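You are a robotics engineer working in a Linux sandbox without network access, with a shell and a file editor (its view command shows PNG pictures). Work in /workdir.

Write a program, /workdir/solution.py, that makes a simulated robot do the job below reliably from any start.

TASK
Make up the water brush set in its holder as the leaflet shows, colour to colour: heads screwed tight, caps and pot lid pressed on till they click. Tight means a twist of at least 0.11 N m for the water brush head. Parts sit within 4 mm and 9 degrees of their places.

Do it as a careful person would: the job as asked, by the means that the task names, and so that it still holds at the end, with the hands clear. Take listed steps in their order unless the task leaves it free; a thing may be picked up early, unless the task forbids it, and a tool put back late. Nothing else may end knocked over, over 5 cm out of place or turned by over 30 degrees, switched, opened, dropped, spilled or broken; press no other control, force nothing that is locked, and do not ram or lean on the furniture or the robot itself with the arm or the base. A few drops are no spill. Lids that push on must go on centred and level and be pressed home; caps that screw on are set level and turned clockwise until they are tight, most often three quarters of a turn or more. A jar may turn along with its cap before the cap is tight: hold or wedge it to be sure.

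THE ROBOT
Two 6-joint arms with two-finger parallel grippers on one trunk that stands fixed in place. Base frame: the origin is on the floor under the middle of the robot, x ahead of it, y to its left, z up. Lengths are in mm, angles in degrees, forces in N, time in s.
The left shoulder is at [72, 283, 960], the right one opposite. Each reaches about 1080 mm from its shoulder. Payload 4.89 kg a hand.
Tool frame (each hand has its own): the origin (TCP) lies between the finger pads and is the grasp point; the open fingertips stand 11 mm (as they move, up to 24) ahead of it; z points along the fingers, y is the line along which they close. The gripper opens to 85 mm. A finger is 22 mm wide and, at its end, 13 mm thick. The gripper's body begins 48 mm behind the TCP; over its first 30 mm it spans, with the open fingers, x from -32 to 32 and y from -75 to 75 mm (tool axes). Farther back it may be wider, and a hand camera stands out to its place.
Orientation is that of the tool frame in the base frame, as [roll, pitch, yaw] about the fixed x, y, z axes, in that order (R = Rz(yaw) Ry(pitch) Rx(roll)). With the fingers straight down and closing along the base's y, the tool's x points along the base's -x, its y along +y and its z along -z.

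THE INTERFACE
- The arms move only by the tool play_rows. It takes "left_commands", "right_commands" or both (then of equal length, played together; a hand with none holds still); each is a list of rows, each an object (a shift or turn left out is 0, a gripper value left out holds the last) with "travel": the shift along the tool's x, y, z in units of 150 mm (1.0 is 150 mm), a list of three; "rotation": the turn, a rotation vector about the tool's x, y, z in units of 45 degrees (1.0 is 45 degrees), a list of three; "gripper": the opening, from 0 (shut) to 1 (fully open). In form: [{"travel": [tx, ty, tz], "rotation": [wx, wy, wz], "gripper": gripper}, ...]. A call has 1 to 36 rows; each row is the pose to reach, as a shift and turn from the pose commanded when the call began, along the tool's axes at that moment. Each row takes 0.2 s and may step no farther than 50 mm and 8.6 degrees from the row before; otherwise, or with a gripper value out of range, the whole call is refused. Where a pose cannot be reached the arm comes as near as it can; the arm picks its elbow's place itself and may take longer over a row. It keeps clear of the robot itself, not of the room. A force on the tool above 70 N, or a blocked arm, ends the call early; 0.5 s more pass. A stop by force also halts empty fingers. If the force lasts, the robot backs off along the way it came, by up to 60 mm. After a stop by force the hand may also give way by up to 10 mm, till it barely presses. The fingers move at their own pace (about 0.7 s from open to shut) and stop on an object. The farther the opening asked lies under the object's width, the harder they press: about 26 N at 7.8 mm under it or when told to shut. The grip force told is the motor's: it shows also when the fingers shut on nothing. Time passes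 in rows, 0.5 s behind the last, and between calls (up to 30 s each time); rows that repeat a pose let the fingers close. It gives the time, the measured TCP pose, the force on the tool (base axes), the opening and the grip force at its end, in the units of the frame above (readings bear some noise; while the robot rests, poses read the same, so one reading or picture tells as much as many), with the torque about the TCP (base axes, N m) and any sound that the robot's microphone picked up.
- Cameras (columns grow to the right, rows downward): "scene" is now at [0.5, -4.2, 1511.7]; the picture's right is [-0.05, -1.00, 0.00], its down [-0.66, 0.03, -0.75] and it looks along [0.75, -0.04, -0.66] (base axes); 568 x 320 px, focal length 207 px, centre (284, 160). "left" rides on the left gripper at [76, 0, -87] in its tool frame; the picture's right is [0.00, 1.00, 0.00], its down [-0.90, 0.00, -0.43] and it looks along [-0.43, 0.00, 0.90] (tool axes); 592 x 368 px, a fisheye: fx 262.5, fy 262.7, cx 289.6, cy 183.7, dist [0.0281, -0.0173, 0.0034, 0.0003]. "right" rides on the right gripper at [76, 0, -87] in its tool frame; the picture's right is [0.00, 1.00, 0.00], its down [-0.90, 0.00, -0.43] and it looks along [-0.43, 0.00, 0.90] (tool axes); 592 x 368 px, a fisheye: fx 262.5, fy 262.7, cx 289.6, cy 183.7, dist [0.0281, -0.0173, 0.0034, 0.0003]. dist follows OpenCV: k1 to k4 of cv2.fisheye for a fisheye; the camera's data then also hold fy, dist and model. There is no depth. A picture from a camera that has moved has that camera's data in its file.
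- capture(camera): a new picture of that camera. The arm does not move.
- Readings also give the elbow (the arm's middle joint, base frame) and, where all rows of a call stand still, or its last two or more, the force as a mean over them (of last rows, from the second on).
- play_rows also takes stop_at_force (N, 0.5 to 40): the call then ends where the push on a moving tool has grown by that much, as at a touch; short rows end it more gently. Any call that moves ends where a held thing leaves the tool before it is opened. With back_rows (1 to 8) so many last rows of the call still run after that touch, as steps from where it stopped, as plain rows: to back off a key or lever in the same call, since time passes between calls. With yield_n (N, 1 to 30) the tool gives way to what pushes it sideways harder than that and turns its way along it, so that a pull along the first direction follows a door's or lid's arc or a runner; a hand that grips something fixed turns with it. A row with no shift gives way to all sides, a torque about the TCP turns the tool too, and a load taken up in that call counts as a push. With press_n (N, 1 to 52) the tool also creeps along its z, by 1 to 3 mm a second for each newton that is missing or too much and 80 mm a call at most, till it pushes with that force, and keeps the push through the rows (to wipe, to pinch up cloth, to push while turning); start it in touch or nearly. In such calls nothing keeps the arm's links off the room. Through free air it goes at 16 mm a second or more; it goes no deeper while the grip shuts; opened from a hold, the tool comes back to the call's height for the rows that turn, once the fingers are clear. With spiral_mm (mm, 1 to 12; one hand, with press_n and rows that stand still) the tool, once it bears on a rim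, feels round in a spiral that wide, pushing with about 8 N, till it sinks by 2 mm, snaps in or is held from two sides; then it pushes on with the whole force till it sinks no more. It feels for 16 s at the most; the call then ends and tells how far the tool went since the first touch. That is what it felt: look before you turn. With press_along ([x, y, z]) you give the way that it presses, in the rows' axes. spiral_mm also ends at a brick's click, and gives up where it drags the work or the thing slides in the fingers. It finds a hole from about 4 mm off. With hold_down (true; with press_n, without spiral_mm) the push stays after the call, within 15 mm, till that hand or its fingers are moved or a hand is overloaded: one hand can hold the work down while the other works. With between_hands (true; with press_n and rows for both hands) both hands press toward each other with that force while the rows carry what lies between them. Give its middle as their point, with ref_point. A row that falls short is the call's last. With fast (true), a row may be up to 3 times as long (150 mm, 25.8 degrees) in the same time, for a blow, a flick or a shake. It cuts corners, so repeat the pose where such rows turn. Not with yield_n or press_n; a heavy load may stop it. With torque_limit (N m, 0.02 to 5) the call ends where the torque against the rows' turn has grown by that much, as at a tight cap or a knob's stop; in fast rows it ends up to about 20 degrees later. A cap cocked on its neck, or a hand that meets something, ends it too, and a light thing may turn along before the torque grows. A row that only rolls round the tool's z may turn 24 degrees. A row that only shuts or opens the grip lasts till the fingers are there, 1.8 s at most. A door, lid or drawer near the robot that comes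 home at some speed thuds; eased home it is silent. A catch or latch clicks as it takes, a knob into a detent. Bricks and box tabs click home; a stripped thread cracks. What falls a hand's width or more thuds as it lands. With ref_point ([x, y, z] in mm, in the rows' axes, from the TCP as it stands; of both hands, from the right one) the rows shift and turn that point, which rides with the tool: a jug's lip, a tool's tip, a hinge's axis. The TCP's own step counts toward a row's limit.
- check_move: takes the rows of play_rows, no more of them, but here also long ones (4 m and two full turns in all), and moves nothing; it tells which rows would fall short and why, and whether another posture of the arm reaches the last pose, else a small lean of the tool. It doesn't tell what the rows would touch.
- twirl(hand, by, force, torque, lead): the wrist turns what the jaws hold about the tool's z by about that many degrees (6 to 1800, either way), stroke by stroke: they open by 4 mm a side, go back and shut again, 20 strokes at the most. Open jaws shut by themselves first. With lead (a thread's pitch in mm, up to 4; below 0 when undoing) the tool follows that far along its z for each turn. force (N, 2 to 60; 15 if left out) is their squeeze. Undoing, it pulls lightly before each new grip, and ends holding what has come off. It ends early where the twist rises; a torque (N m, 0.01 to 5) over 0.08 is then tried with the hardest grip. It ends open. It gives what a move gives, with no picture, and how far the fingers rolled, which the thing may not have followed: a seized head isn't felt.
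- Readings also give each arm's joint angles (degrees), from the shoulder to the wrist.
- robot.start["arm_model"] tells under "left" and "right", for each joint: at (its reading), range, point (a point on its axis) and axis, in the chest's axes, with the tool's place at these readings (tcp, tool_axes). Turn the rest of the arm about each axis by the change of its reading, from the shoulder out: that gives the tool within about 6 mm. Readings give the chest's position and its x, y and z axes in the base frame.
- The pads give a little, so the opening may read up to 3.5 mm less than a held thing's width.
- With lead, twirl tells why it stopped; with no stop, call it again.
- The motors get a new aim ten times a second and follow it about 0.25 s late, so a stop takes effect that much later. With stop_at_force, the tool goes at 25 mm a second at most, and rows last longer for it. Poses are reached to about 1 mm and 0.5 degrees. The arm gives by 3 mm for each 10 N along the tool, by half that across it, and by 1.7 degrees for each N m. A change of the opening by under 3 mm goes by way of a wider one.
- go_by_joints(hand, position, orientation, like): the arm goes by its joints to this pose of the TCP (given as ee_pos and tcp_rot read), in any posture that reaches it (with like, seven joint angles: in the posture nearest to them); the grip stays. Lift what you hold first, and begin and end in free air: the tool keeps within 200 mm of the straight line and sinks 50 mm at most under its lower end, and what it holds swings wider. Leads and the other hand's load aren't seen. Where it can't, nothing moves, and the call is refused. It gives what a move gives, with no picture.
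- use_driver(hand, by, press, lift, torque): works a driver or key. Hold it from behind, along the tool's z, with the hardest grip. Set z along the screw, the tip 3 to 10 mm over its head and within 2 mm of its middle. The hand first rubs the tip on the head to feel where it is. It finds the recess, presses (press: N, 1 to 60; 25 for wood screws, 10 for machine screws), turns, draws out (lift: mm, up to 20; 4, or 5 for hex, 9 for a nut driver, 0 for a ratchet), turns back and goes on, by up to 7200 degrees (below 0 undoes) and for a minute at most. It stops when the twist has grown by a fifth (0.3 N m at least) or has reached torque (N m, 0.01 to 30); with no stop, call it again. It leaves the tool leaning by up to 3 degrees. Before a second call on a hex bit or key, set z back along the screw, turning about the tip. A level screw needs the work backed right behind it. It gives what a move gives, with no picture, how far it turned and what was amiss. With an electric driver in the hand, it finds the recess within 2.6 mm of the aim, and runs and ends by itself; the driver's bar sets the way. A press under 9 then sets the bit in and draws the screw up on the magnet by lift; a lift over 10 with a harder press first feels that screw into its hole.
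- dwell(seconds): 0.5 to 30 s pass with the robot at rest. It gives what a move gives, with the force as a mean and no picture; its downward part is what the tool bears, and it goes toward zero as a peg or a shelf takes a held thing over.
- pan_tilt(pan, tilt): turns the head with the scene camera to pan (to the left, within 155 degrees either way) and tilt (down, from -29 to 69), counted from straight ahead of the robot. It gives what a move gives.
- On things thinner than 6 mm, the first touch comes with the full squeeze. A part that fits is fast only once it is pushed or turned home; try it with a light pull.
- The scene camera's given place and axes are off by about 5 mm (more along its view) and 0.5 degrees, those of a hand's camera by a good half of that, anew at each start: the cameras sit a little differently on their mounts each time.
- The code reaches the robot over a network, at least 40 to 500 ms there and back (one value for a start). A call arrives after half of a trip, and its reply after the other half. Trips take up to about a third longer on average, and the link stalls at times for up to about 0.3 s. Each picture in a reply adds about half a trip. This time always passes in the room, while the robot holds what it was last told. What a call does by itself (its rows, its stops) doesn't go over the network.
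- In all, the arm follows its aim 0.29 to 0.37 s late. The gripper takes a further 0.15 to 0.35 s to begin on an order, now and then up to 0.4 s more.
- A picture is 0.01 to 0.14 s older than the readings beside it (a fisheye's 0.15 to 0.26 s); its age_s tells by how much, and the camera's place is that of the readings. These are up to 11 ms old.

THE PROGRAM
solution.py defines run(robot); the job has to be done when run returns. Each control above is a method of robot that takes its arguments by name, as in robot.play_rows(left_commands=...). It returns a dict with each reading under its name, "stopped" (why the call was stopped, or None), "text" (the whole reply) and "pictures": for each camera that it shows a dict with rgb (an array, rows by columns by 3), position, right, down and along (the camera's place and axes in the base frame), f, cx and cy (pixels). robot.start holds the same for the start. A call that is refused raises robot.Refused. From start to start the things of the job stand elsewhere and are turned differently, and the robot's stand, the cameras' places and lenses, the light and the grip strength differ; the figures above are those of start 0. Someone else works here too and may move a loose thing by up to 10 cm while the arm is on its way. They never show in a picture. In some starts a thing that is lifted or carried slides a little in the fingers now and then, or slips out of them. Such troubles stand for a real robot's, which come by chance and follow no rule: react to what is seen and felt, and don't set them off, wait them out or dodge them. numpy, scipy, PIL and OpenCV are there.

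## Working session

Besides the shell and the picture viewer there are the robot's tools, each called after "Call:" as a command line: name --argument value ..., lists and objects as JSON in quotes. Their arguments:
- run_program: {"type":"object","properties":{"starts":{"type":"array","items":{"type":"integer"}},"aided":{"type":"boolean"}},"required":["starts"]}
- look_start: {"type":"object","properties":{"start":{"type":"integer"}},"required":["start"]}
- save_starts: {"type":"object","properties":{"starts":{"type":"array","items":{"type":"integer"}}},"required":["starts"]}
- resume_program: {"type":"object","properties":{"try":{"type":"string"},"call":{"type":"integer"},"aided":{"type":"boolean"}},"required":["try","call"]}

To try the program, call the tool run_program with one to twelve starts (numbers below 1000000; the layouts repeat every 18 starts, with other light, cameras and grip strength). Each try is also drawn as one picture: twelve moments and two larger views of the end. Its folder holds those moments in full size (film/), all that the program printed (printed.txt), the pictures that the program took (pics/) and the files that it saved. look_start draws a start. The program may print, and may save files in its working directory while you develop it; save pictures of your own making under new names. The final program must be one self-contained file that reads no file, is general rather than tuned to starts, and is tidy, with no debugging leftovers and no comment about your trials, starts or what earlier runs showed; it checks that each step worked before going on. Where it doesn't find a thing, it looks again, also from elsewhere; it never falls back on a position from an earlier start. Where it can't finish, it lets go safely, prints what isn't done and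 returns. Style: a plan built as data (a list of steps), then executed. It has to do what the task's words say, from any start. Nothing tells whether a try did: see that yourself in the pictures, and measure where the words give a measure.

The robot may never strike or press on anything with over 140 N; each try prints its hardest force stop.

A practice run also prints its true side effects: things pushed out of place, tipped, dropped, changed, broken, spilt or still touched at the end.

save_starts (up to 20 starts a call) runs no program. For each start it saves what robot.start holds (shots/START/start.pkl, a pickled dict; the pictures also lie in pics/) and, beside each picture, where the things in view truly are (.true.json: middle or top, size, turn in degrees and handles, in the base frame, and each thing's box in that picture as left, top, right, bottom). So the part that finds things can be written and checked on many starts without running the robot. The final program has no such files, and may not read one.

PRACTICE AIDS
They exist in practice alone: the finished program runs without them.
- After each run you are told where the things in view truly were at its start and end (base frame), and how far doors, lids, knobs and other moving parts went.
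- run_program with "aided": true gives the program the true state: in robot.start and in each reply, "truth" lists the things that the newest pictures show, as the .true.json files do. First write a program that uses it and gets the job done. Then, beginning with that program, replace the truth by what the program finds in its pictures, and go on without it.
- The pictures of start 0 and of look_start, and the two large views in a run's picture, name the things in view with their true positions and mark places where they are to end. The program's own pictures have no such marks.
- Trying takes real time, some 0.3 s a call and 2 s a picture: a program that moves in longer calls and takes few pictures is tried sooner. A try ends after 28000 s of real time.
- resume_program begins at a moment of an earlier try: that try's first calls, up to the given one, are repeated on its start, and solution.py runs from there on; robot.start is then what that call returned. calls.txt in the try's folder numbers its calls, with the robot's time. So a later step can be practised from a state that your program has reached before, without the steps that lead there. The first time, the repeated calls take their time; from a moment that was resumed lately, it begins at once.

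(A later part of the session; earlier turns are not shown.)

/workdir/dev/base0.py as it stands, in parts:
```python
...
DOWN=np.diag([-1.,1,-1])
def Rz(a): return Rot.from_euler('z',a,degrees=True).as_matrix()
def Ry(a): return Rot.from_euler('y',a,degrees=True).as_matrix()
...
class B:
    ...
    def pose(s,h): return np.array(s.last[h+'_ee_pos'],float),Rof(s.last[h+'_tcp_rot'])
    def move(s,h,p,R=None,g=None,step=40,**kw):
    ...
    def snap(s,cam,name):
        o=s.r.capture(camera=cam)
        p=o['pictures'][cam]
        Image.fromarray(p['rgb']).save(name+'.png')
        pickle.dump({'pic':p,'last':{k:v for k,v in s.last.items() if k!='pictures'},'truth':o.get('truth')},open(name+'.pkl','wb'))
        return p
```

View /workdir/pics/t.png

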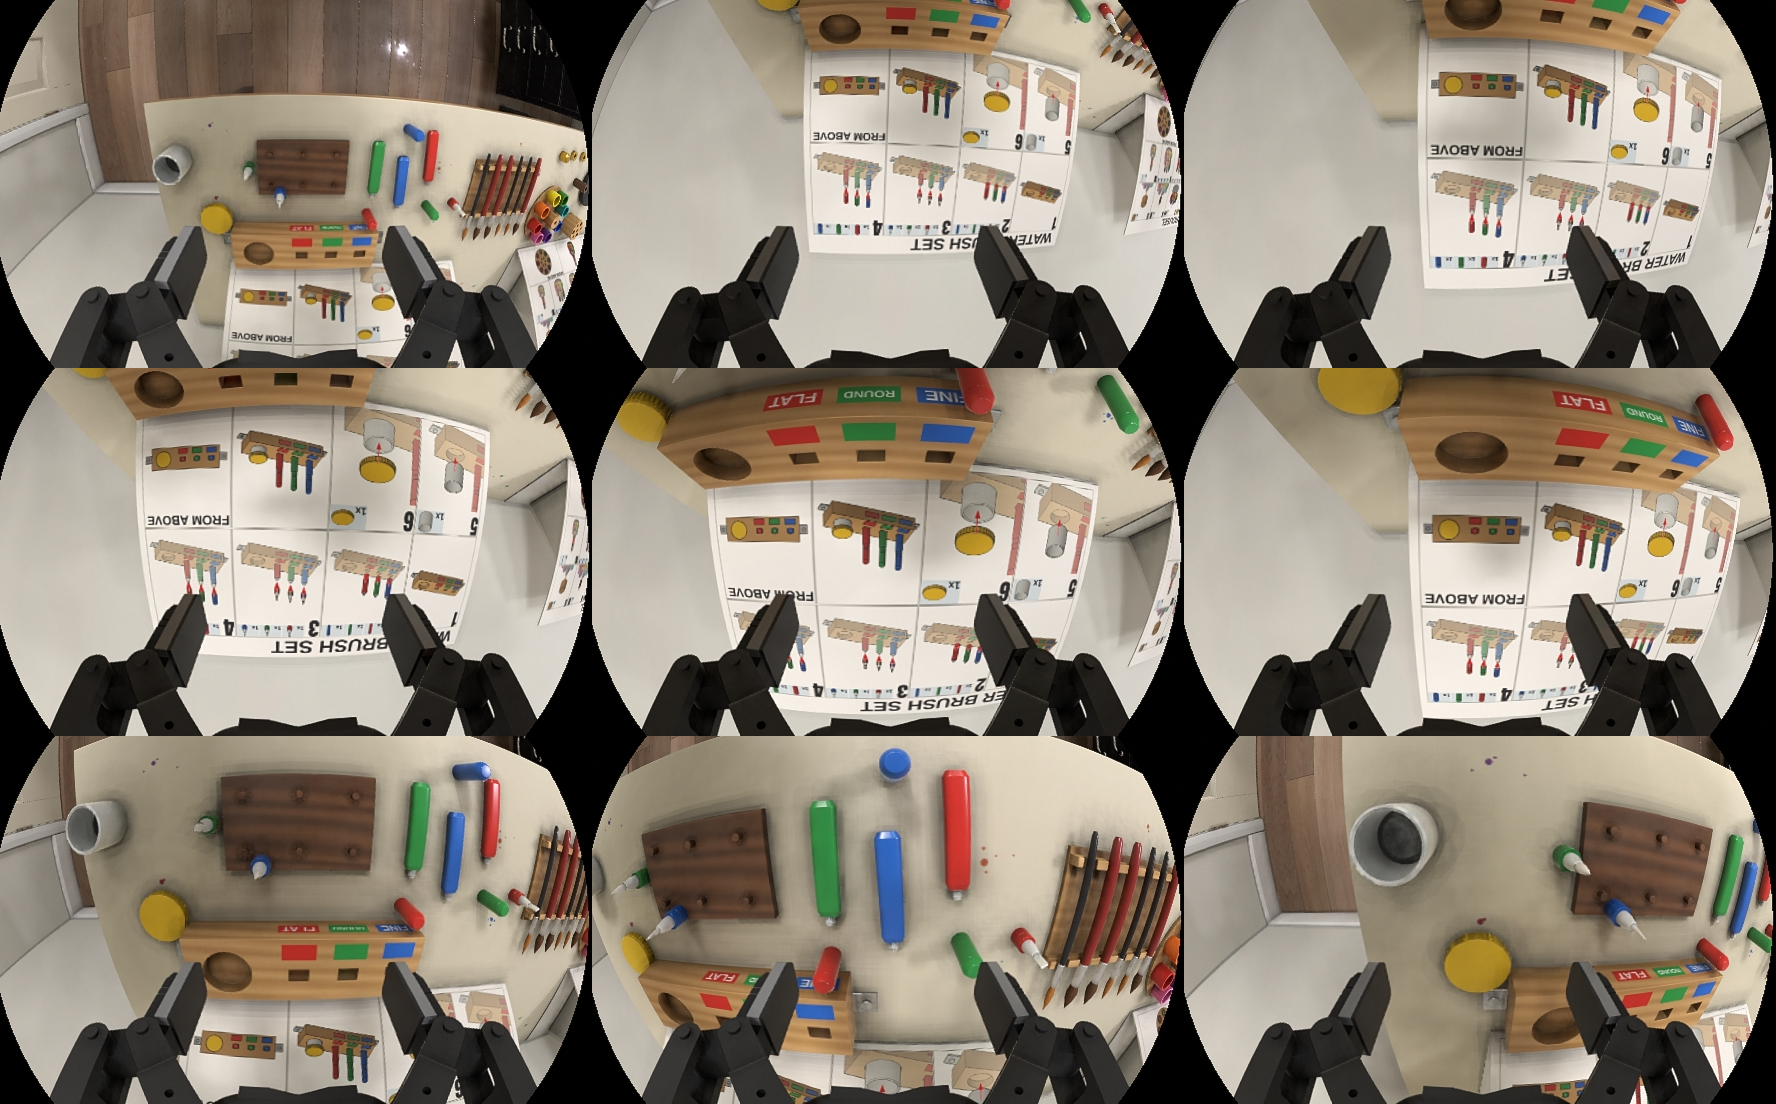

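View /workdir/runs/003_start0/film.png

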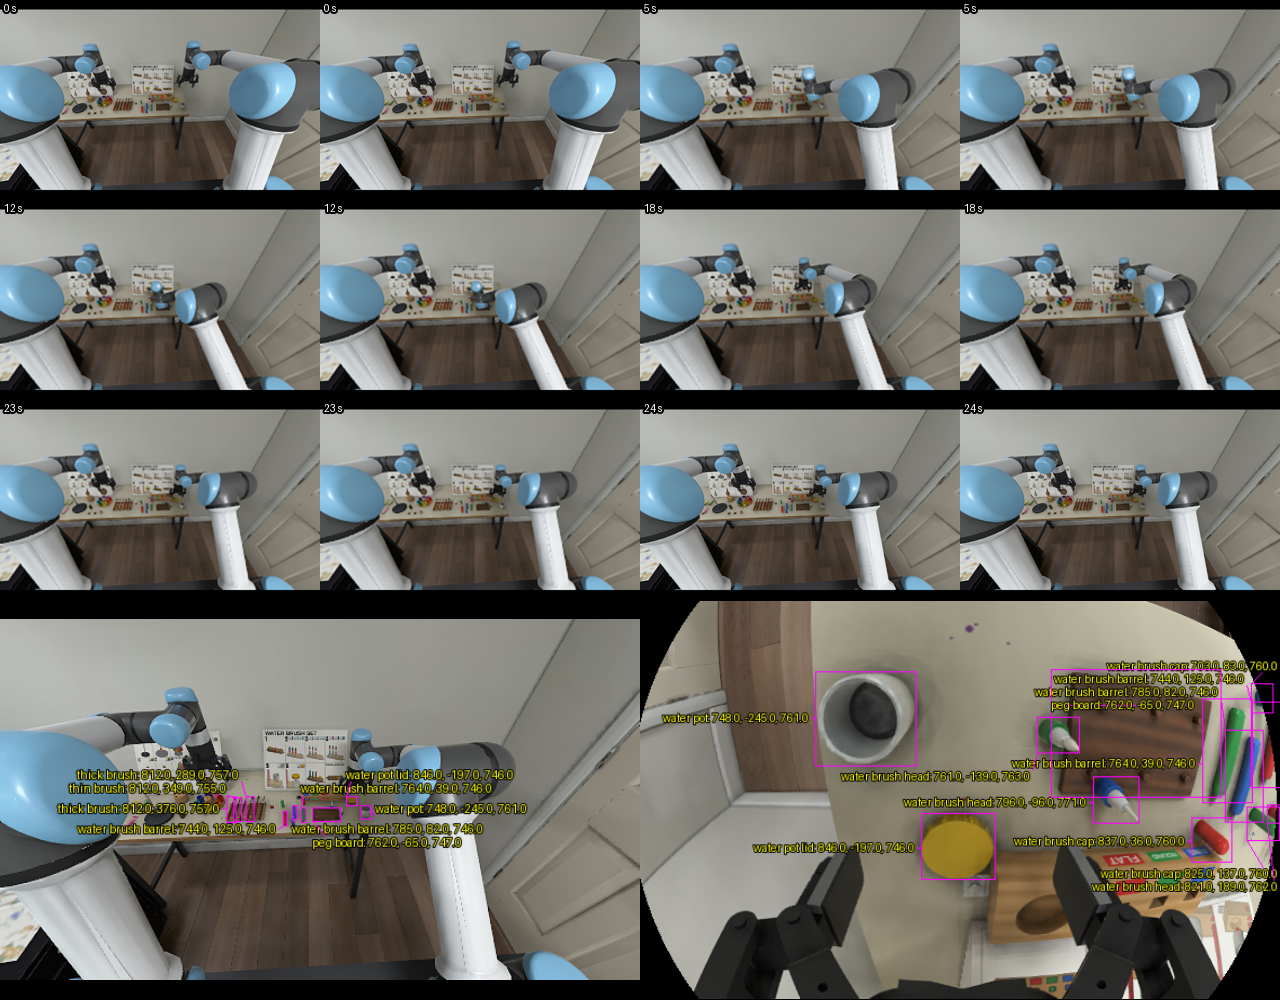

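```bash
cd /workdir/runs/003_start0; python3 -c "
from PIL import Image
W=Image.new('RGB',(1500,1900))
W.paste(Image.open('a3.png').crop((125,0,500,310)).rotate(180).resize((1200,992),Image.LANCZOS),(0,0))
W.paste(Image.open('a4.png').crop((50,0,520,360)).rotate(180).resize((1175,900),Image.LANCZOS),(0,995))
W.crop((0,0,1200,1900)).save('/workdir/pics/t.png')
"
```

```text
(no output)
```

View /workdir/pics/t.png

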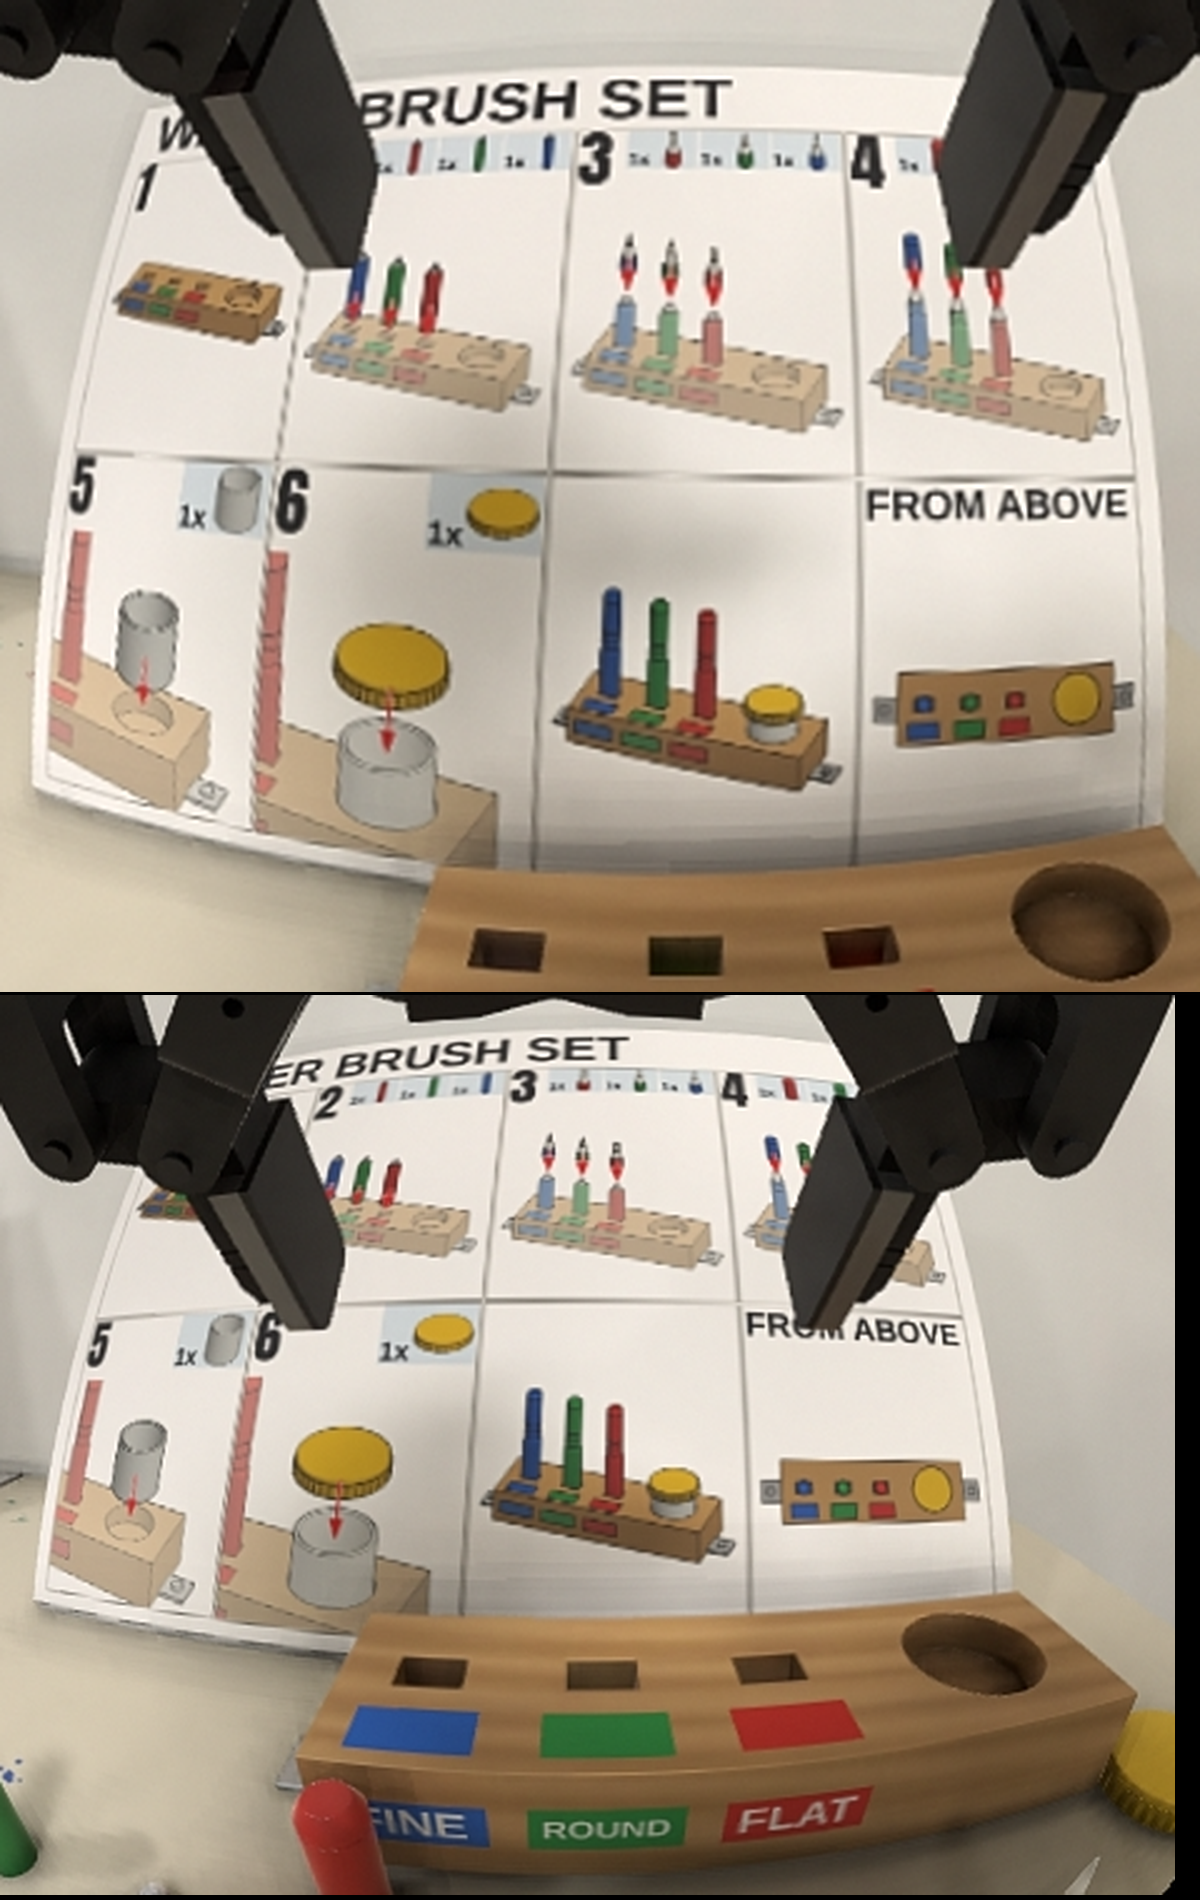

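```bash
cd /workdir; cat > dev/cam.py <<'EOF'
import numpy as np, cv2, pickle
def proj(p,X):
    X=np.asarray(X,float)-p['position']
    R=np.array([p['right'],p['down'],p['along']])
    c=X@R.T
    if 'dist' not in p:
        return np.stack([p['f']*c[...,0]/c[...,2]+p['cx'],p['f']*c[...,1]/c[...,2]+p['cy']],-1)
    r=np.hypot(c[...,0],c[...,1]); t=np.arctan2(r,c[...,2]); k=p['dist']; t2=t*t
    d=t*(1+t2*(k[0]+t2*(k[1]+t2*(k[2]+t2*k[3]))))/np.maximum(r,1e-9)
    return np.stack([p['f']*c[...,0]*d+p['cx'],p['fy']*c[...,1]*d+p['cy']],-1)
def ortho(p,x0,x1,y0,y1,z,s=3):
    xs=np.arange(x1,x0,-1/s); ys=np.arange(y1,y0,-1/s)
    X,Y=np.meshgrid(xs,ys,indexing='ij')
    uv=proj(p,np.stack([X,Y,np.full_like(X,z)],-1)).astype(np.float32)
    return cv2.remap(p['rgb'],uv[...,0],uv[...,1],cv2.INTER_CUBIC)
EOF
python3 -c "
import sys; sys.path.insert(0,'dev')
from cam import *
P=[pickle.load(open(f'runs/003_start0/a{i}.pkl','rb'))['pic'] for i in range(9)]
def lab(p,z):
    im=ortho(p,840,940,-180,50,z,3)
    return im
for z in range(764,790,2):
    a=lab(P[6],z).astype(float); b=lab(P[4],z).astype(float); c=lab(P[5],z).astype(float)
    g=lambda a:((a[...,1]>a[...,0]*1.4)&(a[...,1]>a[...,2]*1.3))
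    def cen(a):
        n,l,st,ce=cv2.connectedComponentsWithStats(g(a).astype(np.uint8))
        i=1+np.argmax(st[1:,4]); return np.round([940-ce[i,1]/3,50-ce[i,0]/3],1),np.round(st[i,2:4]/3,1)
    print(z,cen(a),cen(b),cen(c))
im=np.vstack([ortho(P[i],830,950,-200,70,776,4) for i in (6,4,5)])
cv2.imwrite('pics/t.png',im[...,::-1])
"
```

```text
764 (array([873.5, -13.6]), array([31.7, 16.3])) (array([876.7, -19.2]), array([33.3, 17. ])) (array([876.8,  -3.4]), array([33. , 17.3]))
766 (array([872.2, -14.2]), array([31.3, 16. ])) (array([874.4, -19.1]), array([32.3, 17. ])) (array([874.4,  -5.6]), array([32.7, 17. ]))
768 (array([871. , -14.7]), array([31., 16.])) (array([872. , -18.9]), array([32. , 16.3])) (array([872.1,  -7.8]), array([32. , 16.3]))
770 (array([869.7, -15.3]), array([31. , 15.7])) (array([869.7, -18.8]), array([31.7, 16.3])) (array([869.7, -10. ]), array([31.3, 16.3]))
772 (array([868.4, -15.9]), array([30.7, 15.7])) (array([867.3, -18.5]), array([30.7, 15.7])) (array([867.4, -12.2]), array([30.7, 16. ]))
774 (array([867.2, -16.5]), array([30. , 15.3])) (array([865. , -18.4]), array([30.3, 15.7])) (array([865.1, -14.5]), array([30.3, 15.7]))
776 (array([865.8, -17. ]), array([29.7, 15.3])) (array([862.7, -18.3]), array([29.7, 15.3])) (array([862.7, -16.6]), array([29.7, 15.7]))
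778 (array([864.6, -17.6]), array([29.7, 15.3])) (array([860.3, -18. ]), array([29., 15.])) (array([860.4, -18.9]), array([29., 15.]))
780 (array([863.3, -18.2]), array([29.3, 15. ])) (array([858. , -18.1]), array([28.7, 15. ])) (array([858., -21.]), array([28.3, 15. ]))
782 (array([862. , -18.8]), array([29., 15.])) (array([855.7, -17.8]), array([28. , 14.3])) (array([855.7, -23.3]), array([28. , 14.3]))
784 (array([860.7, -19.3]), array([28.3, 14.7])) (array([853.4, -17.7]), array([27.3, 14.3])) (array([853.3, -25.4]), array([27.3, 14.3]))
786 (array([859.4, -19.9]), array([28.3, 14.7])) (array([851. , -17.5]), array([26.7, 13.7])) (array([851. , -27.7]), array([26.7, 13.7]))
788 (array([858.2, -20.5]), array([28. , 14.3])) (array([848.7, -17.3]), array([26.3, 13.7])) (array([848.7, -29.9]), array([26. , 13.7]))
```

View /workdir/pics/t.png

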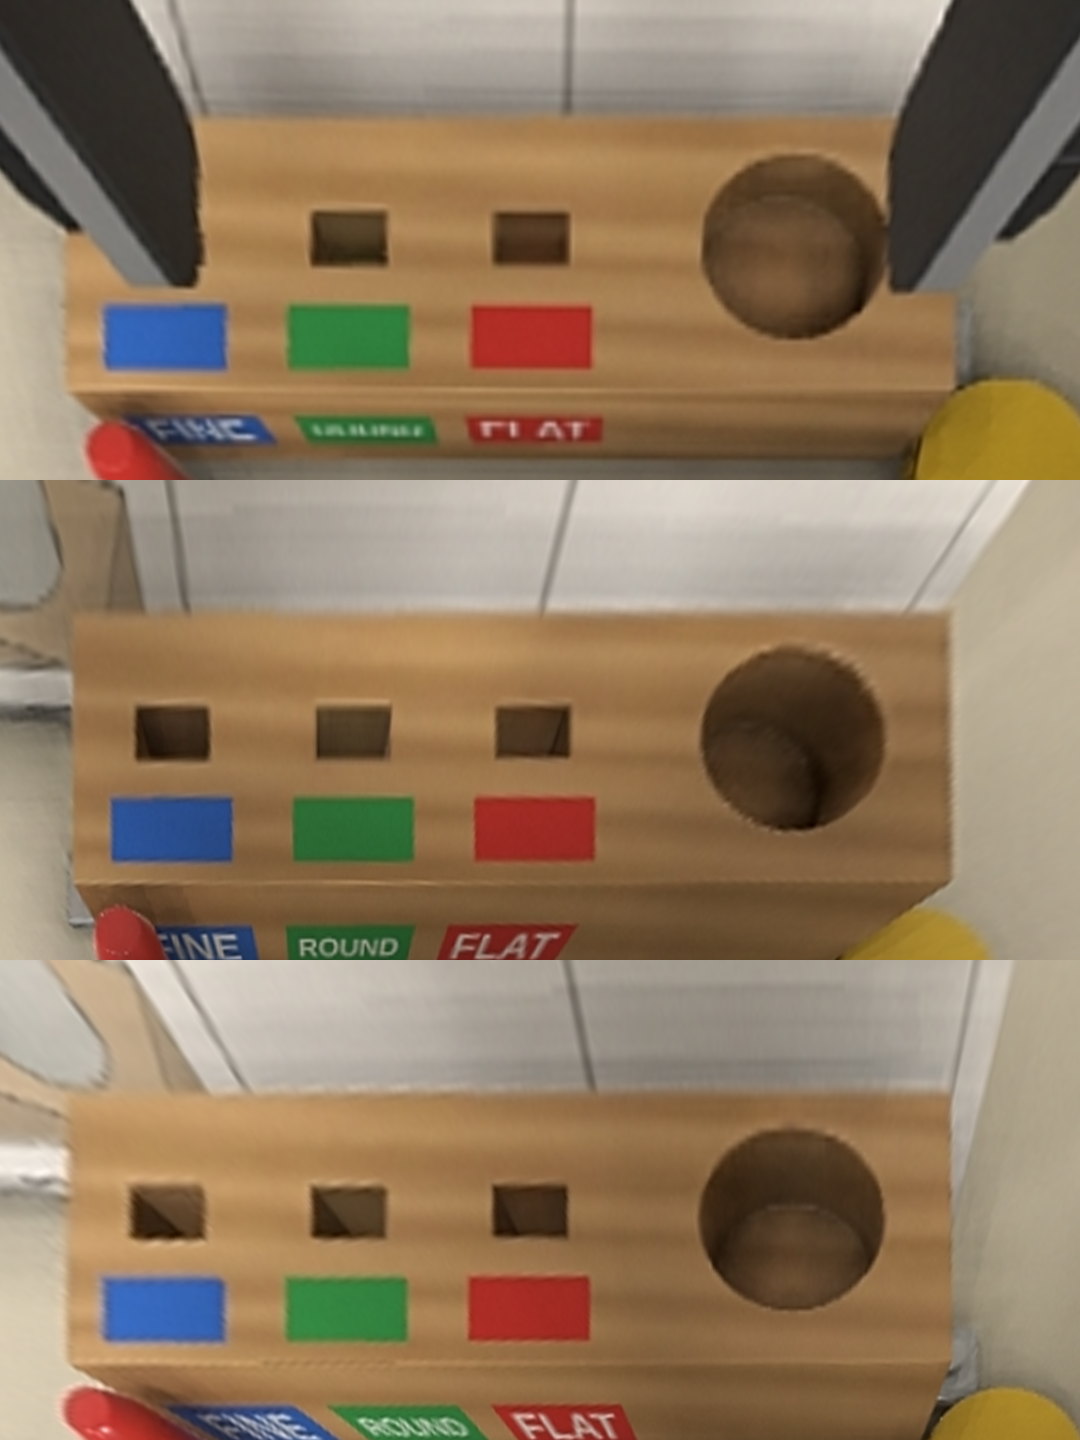

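```bash
cd /workdir; python3 -c "
import sys; sys.path.insert(0,'dev')
from cam import *
rows=[]
for s in range(18):
    st=pickle.load(open(f'shots/{s}/start.pkl','rb'))
    ims=[ortho(st['pictures'][c],600,1000,-350,350,776,0.7)[:280,:490] for c in ('left','right')]
    im=np.hstack(ims)
    for x in range(600,1001,50):
        cv2.putText(im,str(x),(0,int((1000-x)*.7)),0,.3,(255,0,255)); cv2.line(im,(0,int((1000-x)*.7)),(980,int((1000-x)*.7)),(255,0,255),1) if x==900 else None
    for k in (0,490): cv2.line(im,(245+k,0),(245+k,280),(255,0,255),1)
    cv2.putText(im,str(s),(30,30),0,1,(255,0,255),2)
    rows.append(im)
W=np.hstack([np.vstack(rows[:9]),np.vstack(rows[9:])])
cv2.imwrite('pics/t.png',W[...,::-1])
"
```

```text
(no output)
```

View /workdir/pics/t.png

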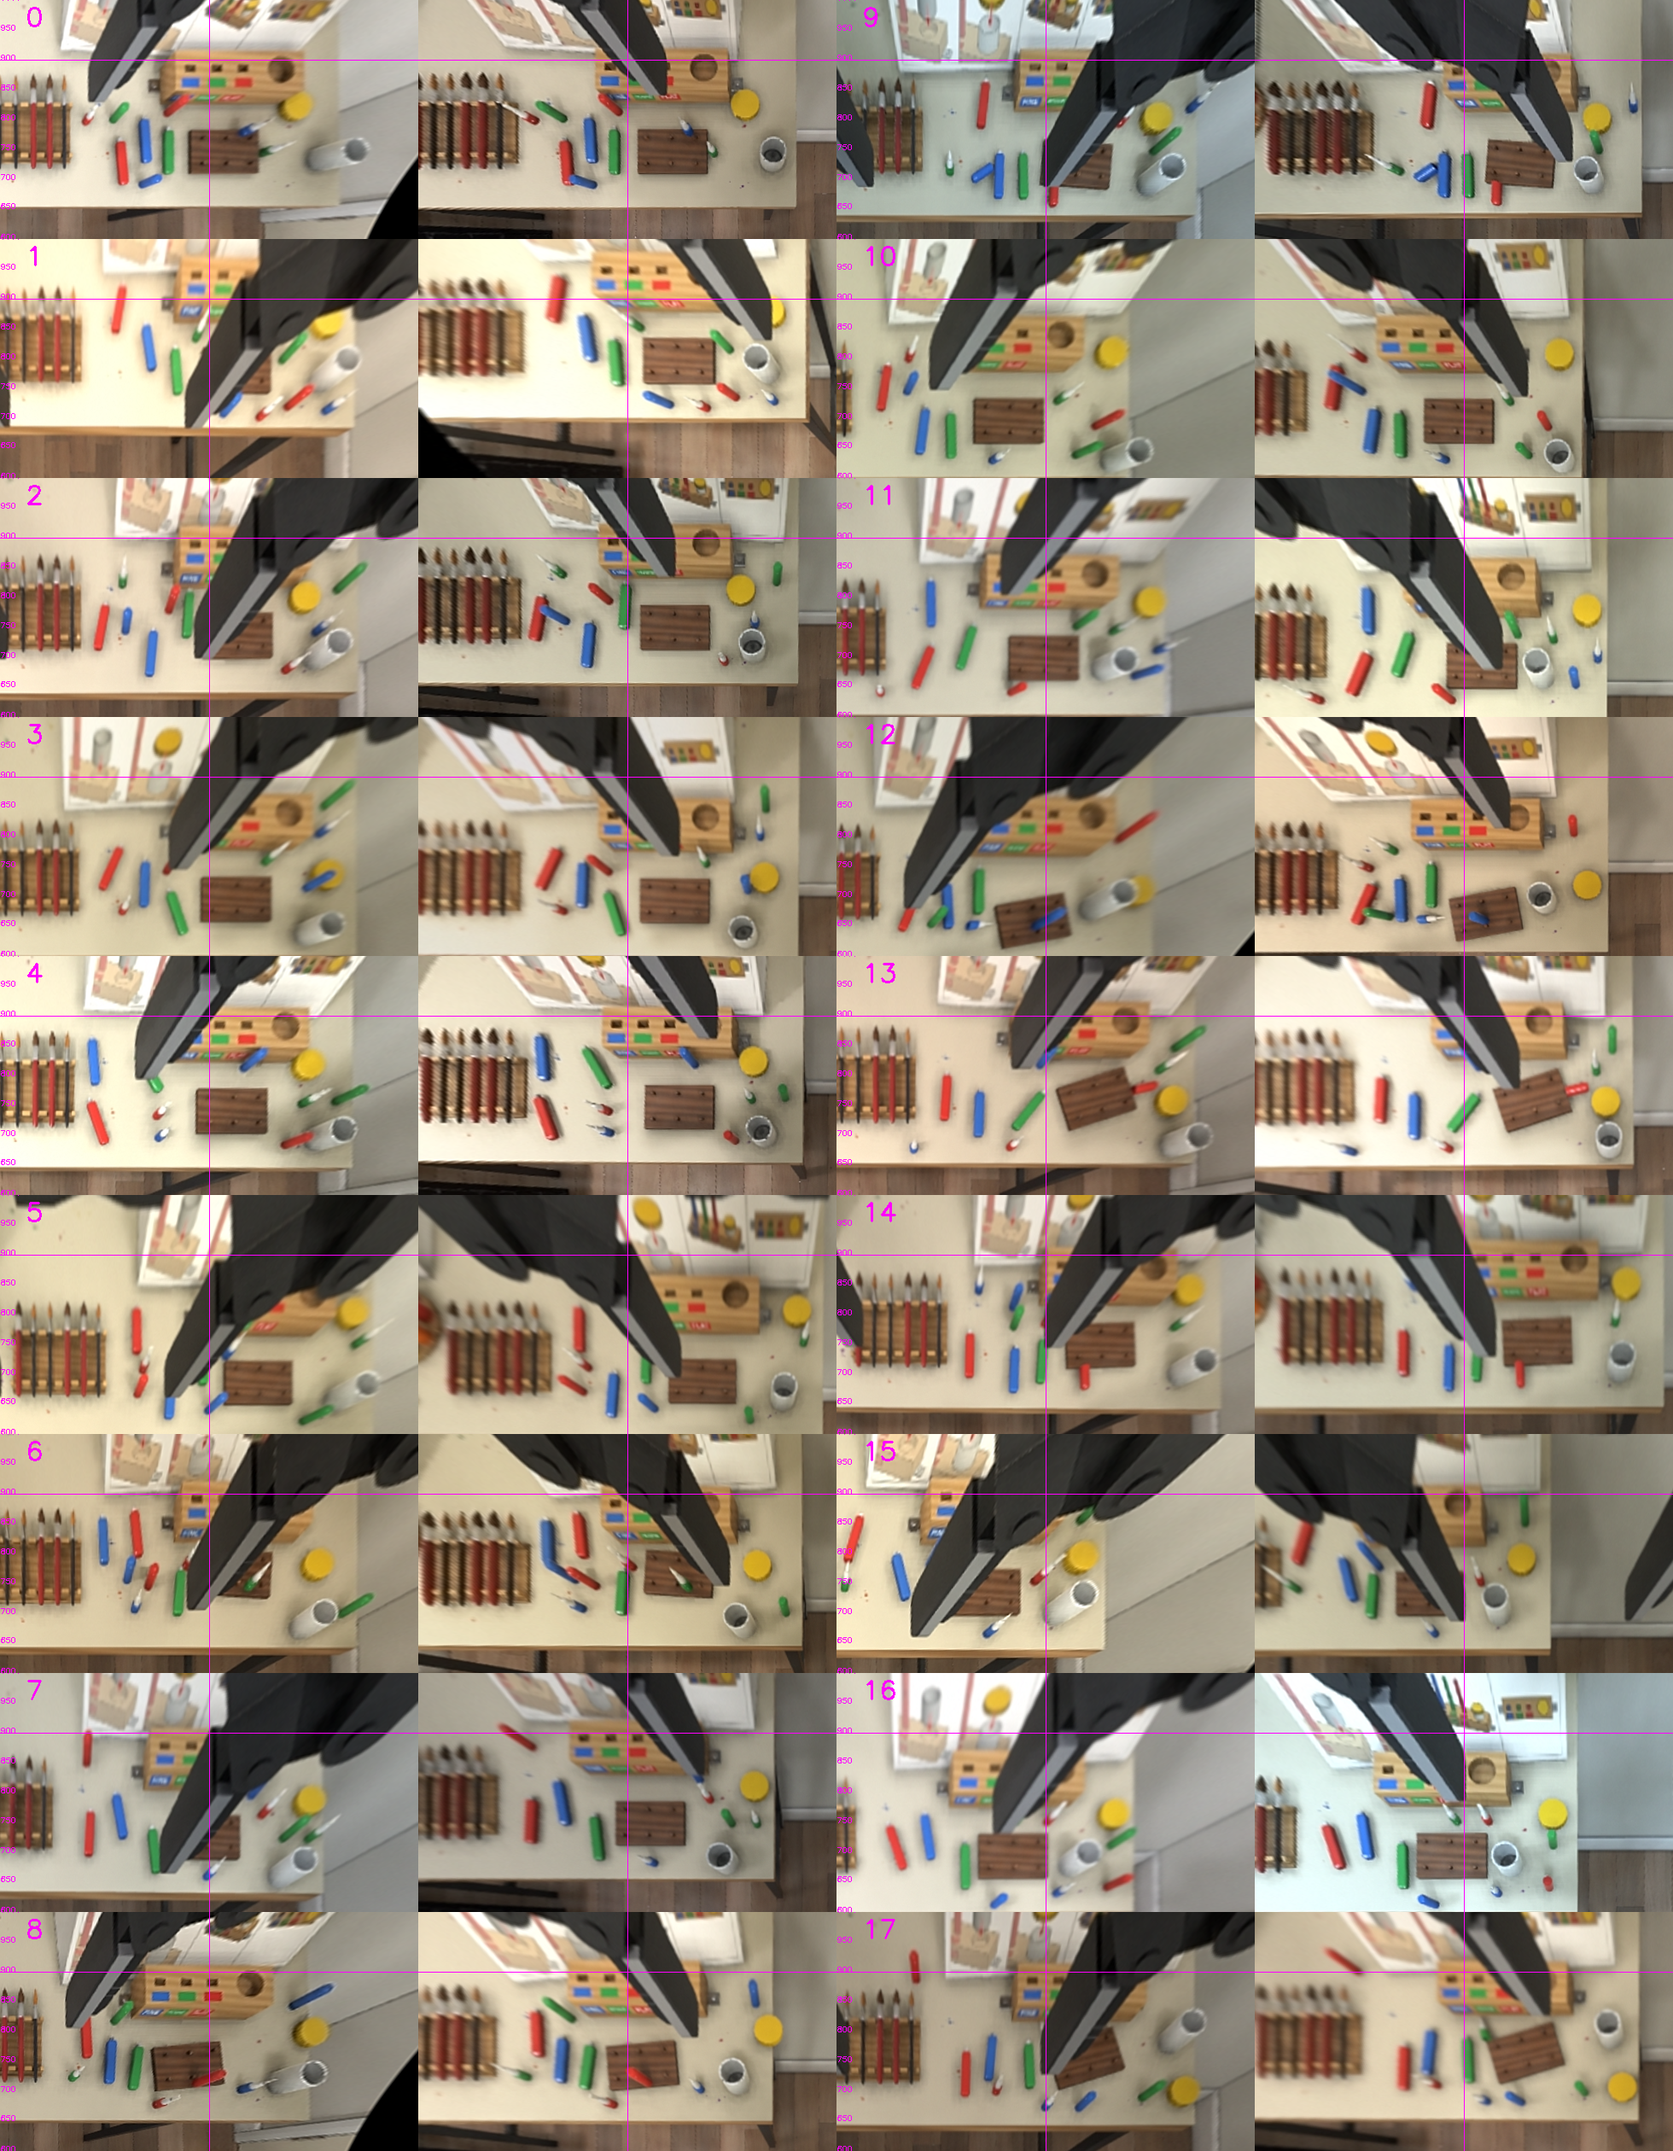

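```bash
cd /workdir; cat dev/base0.py > solution.py; cat >> solution.py <<'EOF'
def run(robot):
    b=B(robot)
    def chk(h,p,R):
        p0,R0=b.pose(h)
        d=R0.T@(np.array(p,float)-p0); w=Rot.from_matrix(R0.T@R).as_rotvec(degrees=True)
        o=robot.check_move(**{h+'_commands':[{'travel':list(d/150),'rotation':list(w/45)}]})
        print(h,p,o['text'],[k for k in o])
    for x in (860,880,890,900):
        chk('right',[x,-18,850],DOWN)
    chk('right',[940,-18,850],Ry(-10)@DOWN)
    chk('right',[940,-18,850],Ry(-15)@DOWN)
    def pr(t): print(t,b.last['time'],[b.last[h+k] for h in('left','right') for k in('_ee_pos','_tcp_rot')])
    b.last=robot.dwell(seconds=0.5); pr('dwell')
    b.move('right',[700,-80,950],DOWN); pr('move')
    for i in range(3): b.last=robot.dwell(seconds=0.5); pr('dwell')
    b.move('right',[800,-80,950],DOWN); pr('move')
    for i in range(2): b.last=robot.dwell(seconds=0.5); pr('dwell')
    b.move('right',[700,-80,900],DOWN); pr('move')
    for i in range(2): b.last=robot.dwell(seconds=0.5); pr('dwell')
    b.move('left',[690,130,960],Rz(-90)@Ry(-60)@DOWN); pr('move')
    for i in range(2): b.last=robot.dwell(seconds=0.5); pr('dwell')
    print(b.last['text'])
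    b.snap('left','a0')
    b.move('right',[700,-80,900],DOWN,g=0.2); b.last=robot.dwell(seconds=1);pr('g'); print(b.last['right_finger_gap'])
    b.snap('left','a1');b.snap('right','a2')
    b.move('right',[700,-80,900],Rz(90)@DOWN,g=0.2); b.last=robot.dwell(seconds=0.5)
    b.snap('left','a3')
    b.move('right',[700,-80,900],Rz(90)@DOWN,g=0.4); b.last=robot.dwell(seconds=1); print(b.last['right_finger_gap'])
    b.snap('left','a4');b.snap('right','a5')
    b.move('right',[700,-80,900],Rz(90)@DOWN,g=1); b.last=robot.dwell(seconds=1)
    b.snap('left','a6')
    b.move('right',[700,-80,900],Rz(90)@DOWN,g=0); b.last=robot.dwell(seconds=1); print(b.last['right_finger_gap'])
    b.snap('left','a7');b.snap('right','a8')
EOF
```

```text
(no output)
```

Call:
run_program --starts '[0]'

```text
start 0: the program ran to its end; ended at 39 s after 39 calls; force stops 0; side effects: none; picture: runs/004_start0/film.png
truly, at the start (base frame, mm): water brush barrel middle [785.0, 82.0, 746.0], turned -86.0 degrees; water brush barrel middle [764.0, 39.0, 746.0], turned -90.0 degrees; water brush barrel middle [744.0, 125.0, 746.0], turned -85.0 degrees; water pot middle [748.0, -245.0, 761.0], turned 0.0 degrees; water brush head middle [796.0, -96.0, 771.0], turned -117.0 degrees; water brush cap middle [703.0, 83.0, 760.0], turned -149.0 degrees; water brush head middle [761.0, -139.0, 763.0], turned -145.0 degrees; water brush cap middle [825.0, 137.0, 760.0], turned -136.0 degrees; water brush head middle [821.0, 189.0, 762.0], turned 118.0 degrees; water brush cap middle [837.0, 36.0, 760.0], turned 121.0 degrees; water pot lid middle [846.0, -197.0, 746.0], turned -129.0 degrees; thin brush middle [812.0, 349.0, 755.0], turned -90.0 degrees; thick brush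 middle [812.0, 376.0, 757.0], turned -90.0 degrees; thin brush middle [812.0, 320.0, 755.0], turned -90.0 degrees; thick brush middle [812.0, 289.0, 757.0], turned -90.0 degrees; notched board middle [797.0, 305.0, 748.0], turned -90.0 degrees
truly, at the end (base frame, mm): water brush barrel middle [785.0, 82.0, 746.0], turned -86.0 degrees; water brush barrel middle [764.0, 39.0, 746.0], turned -90.0 degrees; water brush barrel middle [744.0, 125.0, 746.0], turned -85.0 degrees; water pot middle [748.0, -245.0, 761.0], turned 0.0 degrees; water brush head middle [796.0, -96.0, 771.0], turned -117.0 degrees; water brush cap middle [703.0, 83.0, 760.0], turned -149.0 degrees; water brush head middle [761.0, -139.0, 763.0], turned -145.0 degrees; water brush cap middle [825.0, 137.0, 760.0], turned -136.0 degrees; water brush head middle [821.0, 189.0, 762.0], turned 118.0 degrees; water brush cap middle [837.0, 36.0, 760.0], turned 121.0 degrees; water pot lid middle [846.0, -197.0, 746.0], turned -129.0 degrees; peg board middle [762.0, -65.0, 747.0], turned -90.0 degrees; thin brush middle [812.0, 233.0, 755.0], turned -90.0 degrees; thick brush middle [812.0, 260.0, 757.0], turned -90.0 degrees; thick brush middle [812.0, 289.0, 757.0], turned -90.0 degrees; notched board middle [797.0, 305.0, 748.0], turned -90.0 degrees
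axes) ['stopped', 'text', 'right hand would fall short', 'pictures']
right [940, -18, 850] every row is in reach ['stopped', 'text', 'every row is in reach', 'pictures']
dwell 1.6 [[676.5, 340.6, 1023.9], [180.0, 0.0, -180.0], [680.9, -225.8, 1027.0], [-180.0, 0.0, 180.0]]
move 3.4 [[676.3, 340.7, 1024.0], [180.0, 0.0, -180.0], [700.9, -79.9, 947.3], [-179.9, -0.1, 180.0]]
dwell 4.4 [[676.4, 341.0, 1024.0], [180.0, 0.0, -180.0], [700.7, -80.0, 947.5], [-180.0, 0.0, 180.0]]
dwell 5.5 [[676.3, 341.0, 1024.0], [180.0, 0.0, -180.0], [700.7, -80.0, 947.5], [-180.0, 0.0, 180.0]]
dwell 6.6 [[676.4, 341.0, 1024.0], [180.0, 0.0, -180.0], [700.7, -80.0, 947.5], [-180.0, 0.0, 180.0]]
move 8.0 [[676.7, 340.6, 1023.9], [180.0, 0.0, -180.0], [800.0, -80.5, 951.2], [-180.0, -0.1, 180.0]]
dwell 9.1 [[676.5, 340.7, 1024.0], [180.0, 0.0, -180.0], [800.5, -80.7, 952.1], [-180.0, 0.0, 180.0]]
dwell 10.2 [[676.5, 340.7, 1024.0], [180.0, 0.0, -180.0], [800.5, -80.7, 952.1], [-180.0, 0.0, 180.0]]
move 11.5 [[676.5, 340.5, 1023.9], [180.0, 0.0, -180.0], [697.9, -78.9, 900.2], [180.0, 0.2, 180.0]]
dwell 12.6 [[676.4, 340.5, 1024.0], [180.0, 0.0, -180.0], [697.8, -78.8, 900.3], [180.0, 0.0, -180.0]]
dwell 13.7 [[676.4, 340.5, 1024.0], [180.0, 0.0, -180.0], [697.8, -78.9, 900.3], [180.0, 0.0, -180.0]]
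move 17.1 [[689.7, 129.2, 960.0], [179.8, 60.1, 89.9], [697.9, -78.8, 900.3], [180.0, 0.0, -180.0]]
dwell 18.2 [[689.9, 129.6, 959.8], [-180.0, 60.1, 90.1], [697.9, -78.9, 900.3], [180.0, 0.0, -180.0]]
dwell 19.3 [[689.9, 129.6, 959.8], [-180.0, 60.1, 90.1], [697.9, -78.9, 900.3], [180.0, 0.0, -180.0]]
time: 19.3
left_ee_pos: [689.9, 129.6, 959.8]
left_tcp_rot: [-180.0, 60.1, 90.1]
left_wrist_force: [-0.1, -0.9, -0.4]
left_mean force: [0.19, 0.04, 0.08]
left_moment: [-0.03, -0.01, -0.01]
left_finger_gap: 85.1
left_gripper_force: 0.1
left_joint angles: [-4.9, 29.3, 0.0, 97.6, 118.6, 30.3, -99.6]
left_elbow: [267.8, 430.2, 1331.7]
right_ee_pos: [697.9, -78.9, 900.3]
right_tcp_rot: [180.0, 0.0, -180.0]
right_wrist_force: [1.1, 0.9, 0.3]
right_mean force: [0.12, 0.06, 0.03]
right_moment: [0.02, -0.02, -0.04]
right_finger_gap: 85.1
right_gripper_force: 0.1
right_joint angles: [17.5, 36.5, 0.0, 77.5, 114.0, 90.0, 17.5]
right_elbow: [300.0, -335.9, 1302.8]
chest position: [-0.1, 0.0, 960.0]
chest axes: [[1.0, 0.0, 0.0], [0.0, 1.0, 0.0], [0.0, 0.0, 1.0]]
head pan, tilt: [-2.8, 41.6]
g 22.9 [[689.9, 129.7, 959.8], [-180.0, 60.1, 90.1], [700.6, -79.8, 900.3], [180.0, 0.0, -180.0]]
17.3
34.4
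0.1
```

```bash
cd /workdir/runs/004_start0; head -8 printed.txt; python3 -c "
from PIL import Image
W=Image.new('RGB',(592*3,368*3))
for i in range(9):
    W.paste(Image.open(f'a{i}.png').rotate(180),(592*(i%3),368*(i//3)))
W.save('/workdir/pics/t.png')
"
```

```text
right [860, -18, 850] every row is in reach ['stopped', 'text', 'every row is in reach', 'pictures']
right [880, -18, 850] every row is in reach ['stopped', 'text', 'every row is in reach', 'pictures']
right [890, -18, 850] right hand would fall short: row 1 (row 1: joint 3 at its end (1 is at the shoulder); short by 6.0 mm and 0.0 degrees; no clear posture reaches the last pose from here; it does with the tool turned by [21.0, -21.0, 0.0] degrees about the base axes) ['stopped', 'text', 'right hand would fall short', 'pictures']
right [900, -18, 850] right hand would fall short: row 1 (row 1: joint 3 at its end (1 is at the shoulder); short by 19.0 mm and 0.0 degrees; no clear posture reaches the last pose from here; it does with the tool turned by [21.0, -21.0, 0.0] degrees about the base axes) ['stopped', 'text', 'right hand would fall short', 'pictures']
right [940, -18, 850] right hand would fall short: row 1 (row 1: joint 3 at its end (1 is at the shoulder); short by 14.0 mm and 0.0 degrees; no clear posture reaches the last pose from here; it does with the tool turned by [21.0, -21.0, 4.0] degrees about the base axes) ['stopped', 'text', 'right hand would fall short', 'pictures']
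right [940, -18, 850] every row is in reach ['stopped', 'text', 'every row is in reach', 'pictures']
dwell 1.6 [[676.5, 340.6, 1023.9], [180.0, 0.0, -180.0], [680.9, -225.8, 1027.0], [-180.0, 0.0, 180.0]]
move 3.4 [[676.3, 340.7, 1024.0], [180.0, 0.0, -180.0], [700.9, -79.9, 947.3], [-179.9, -0.1, 180.0]]
```

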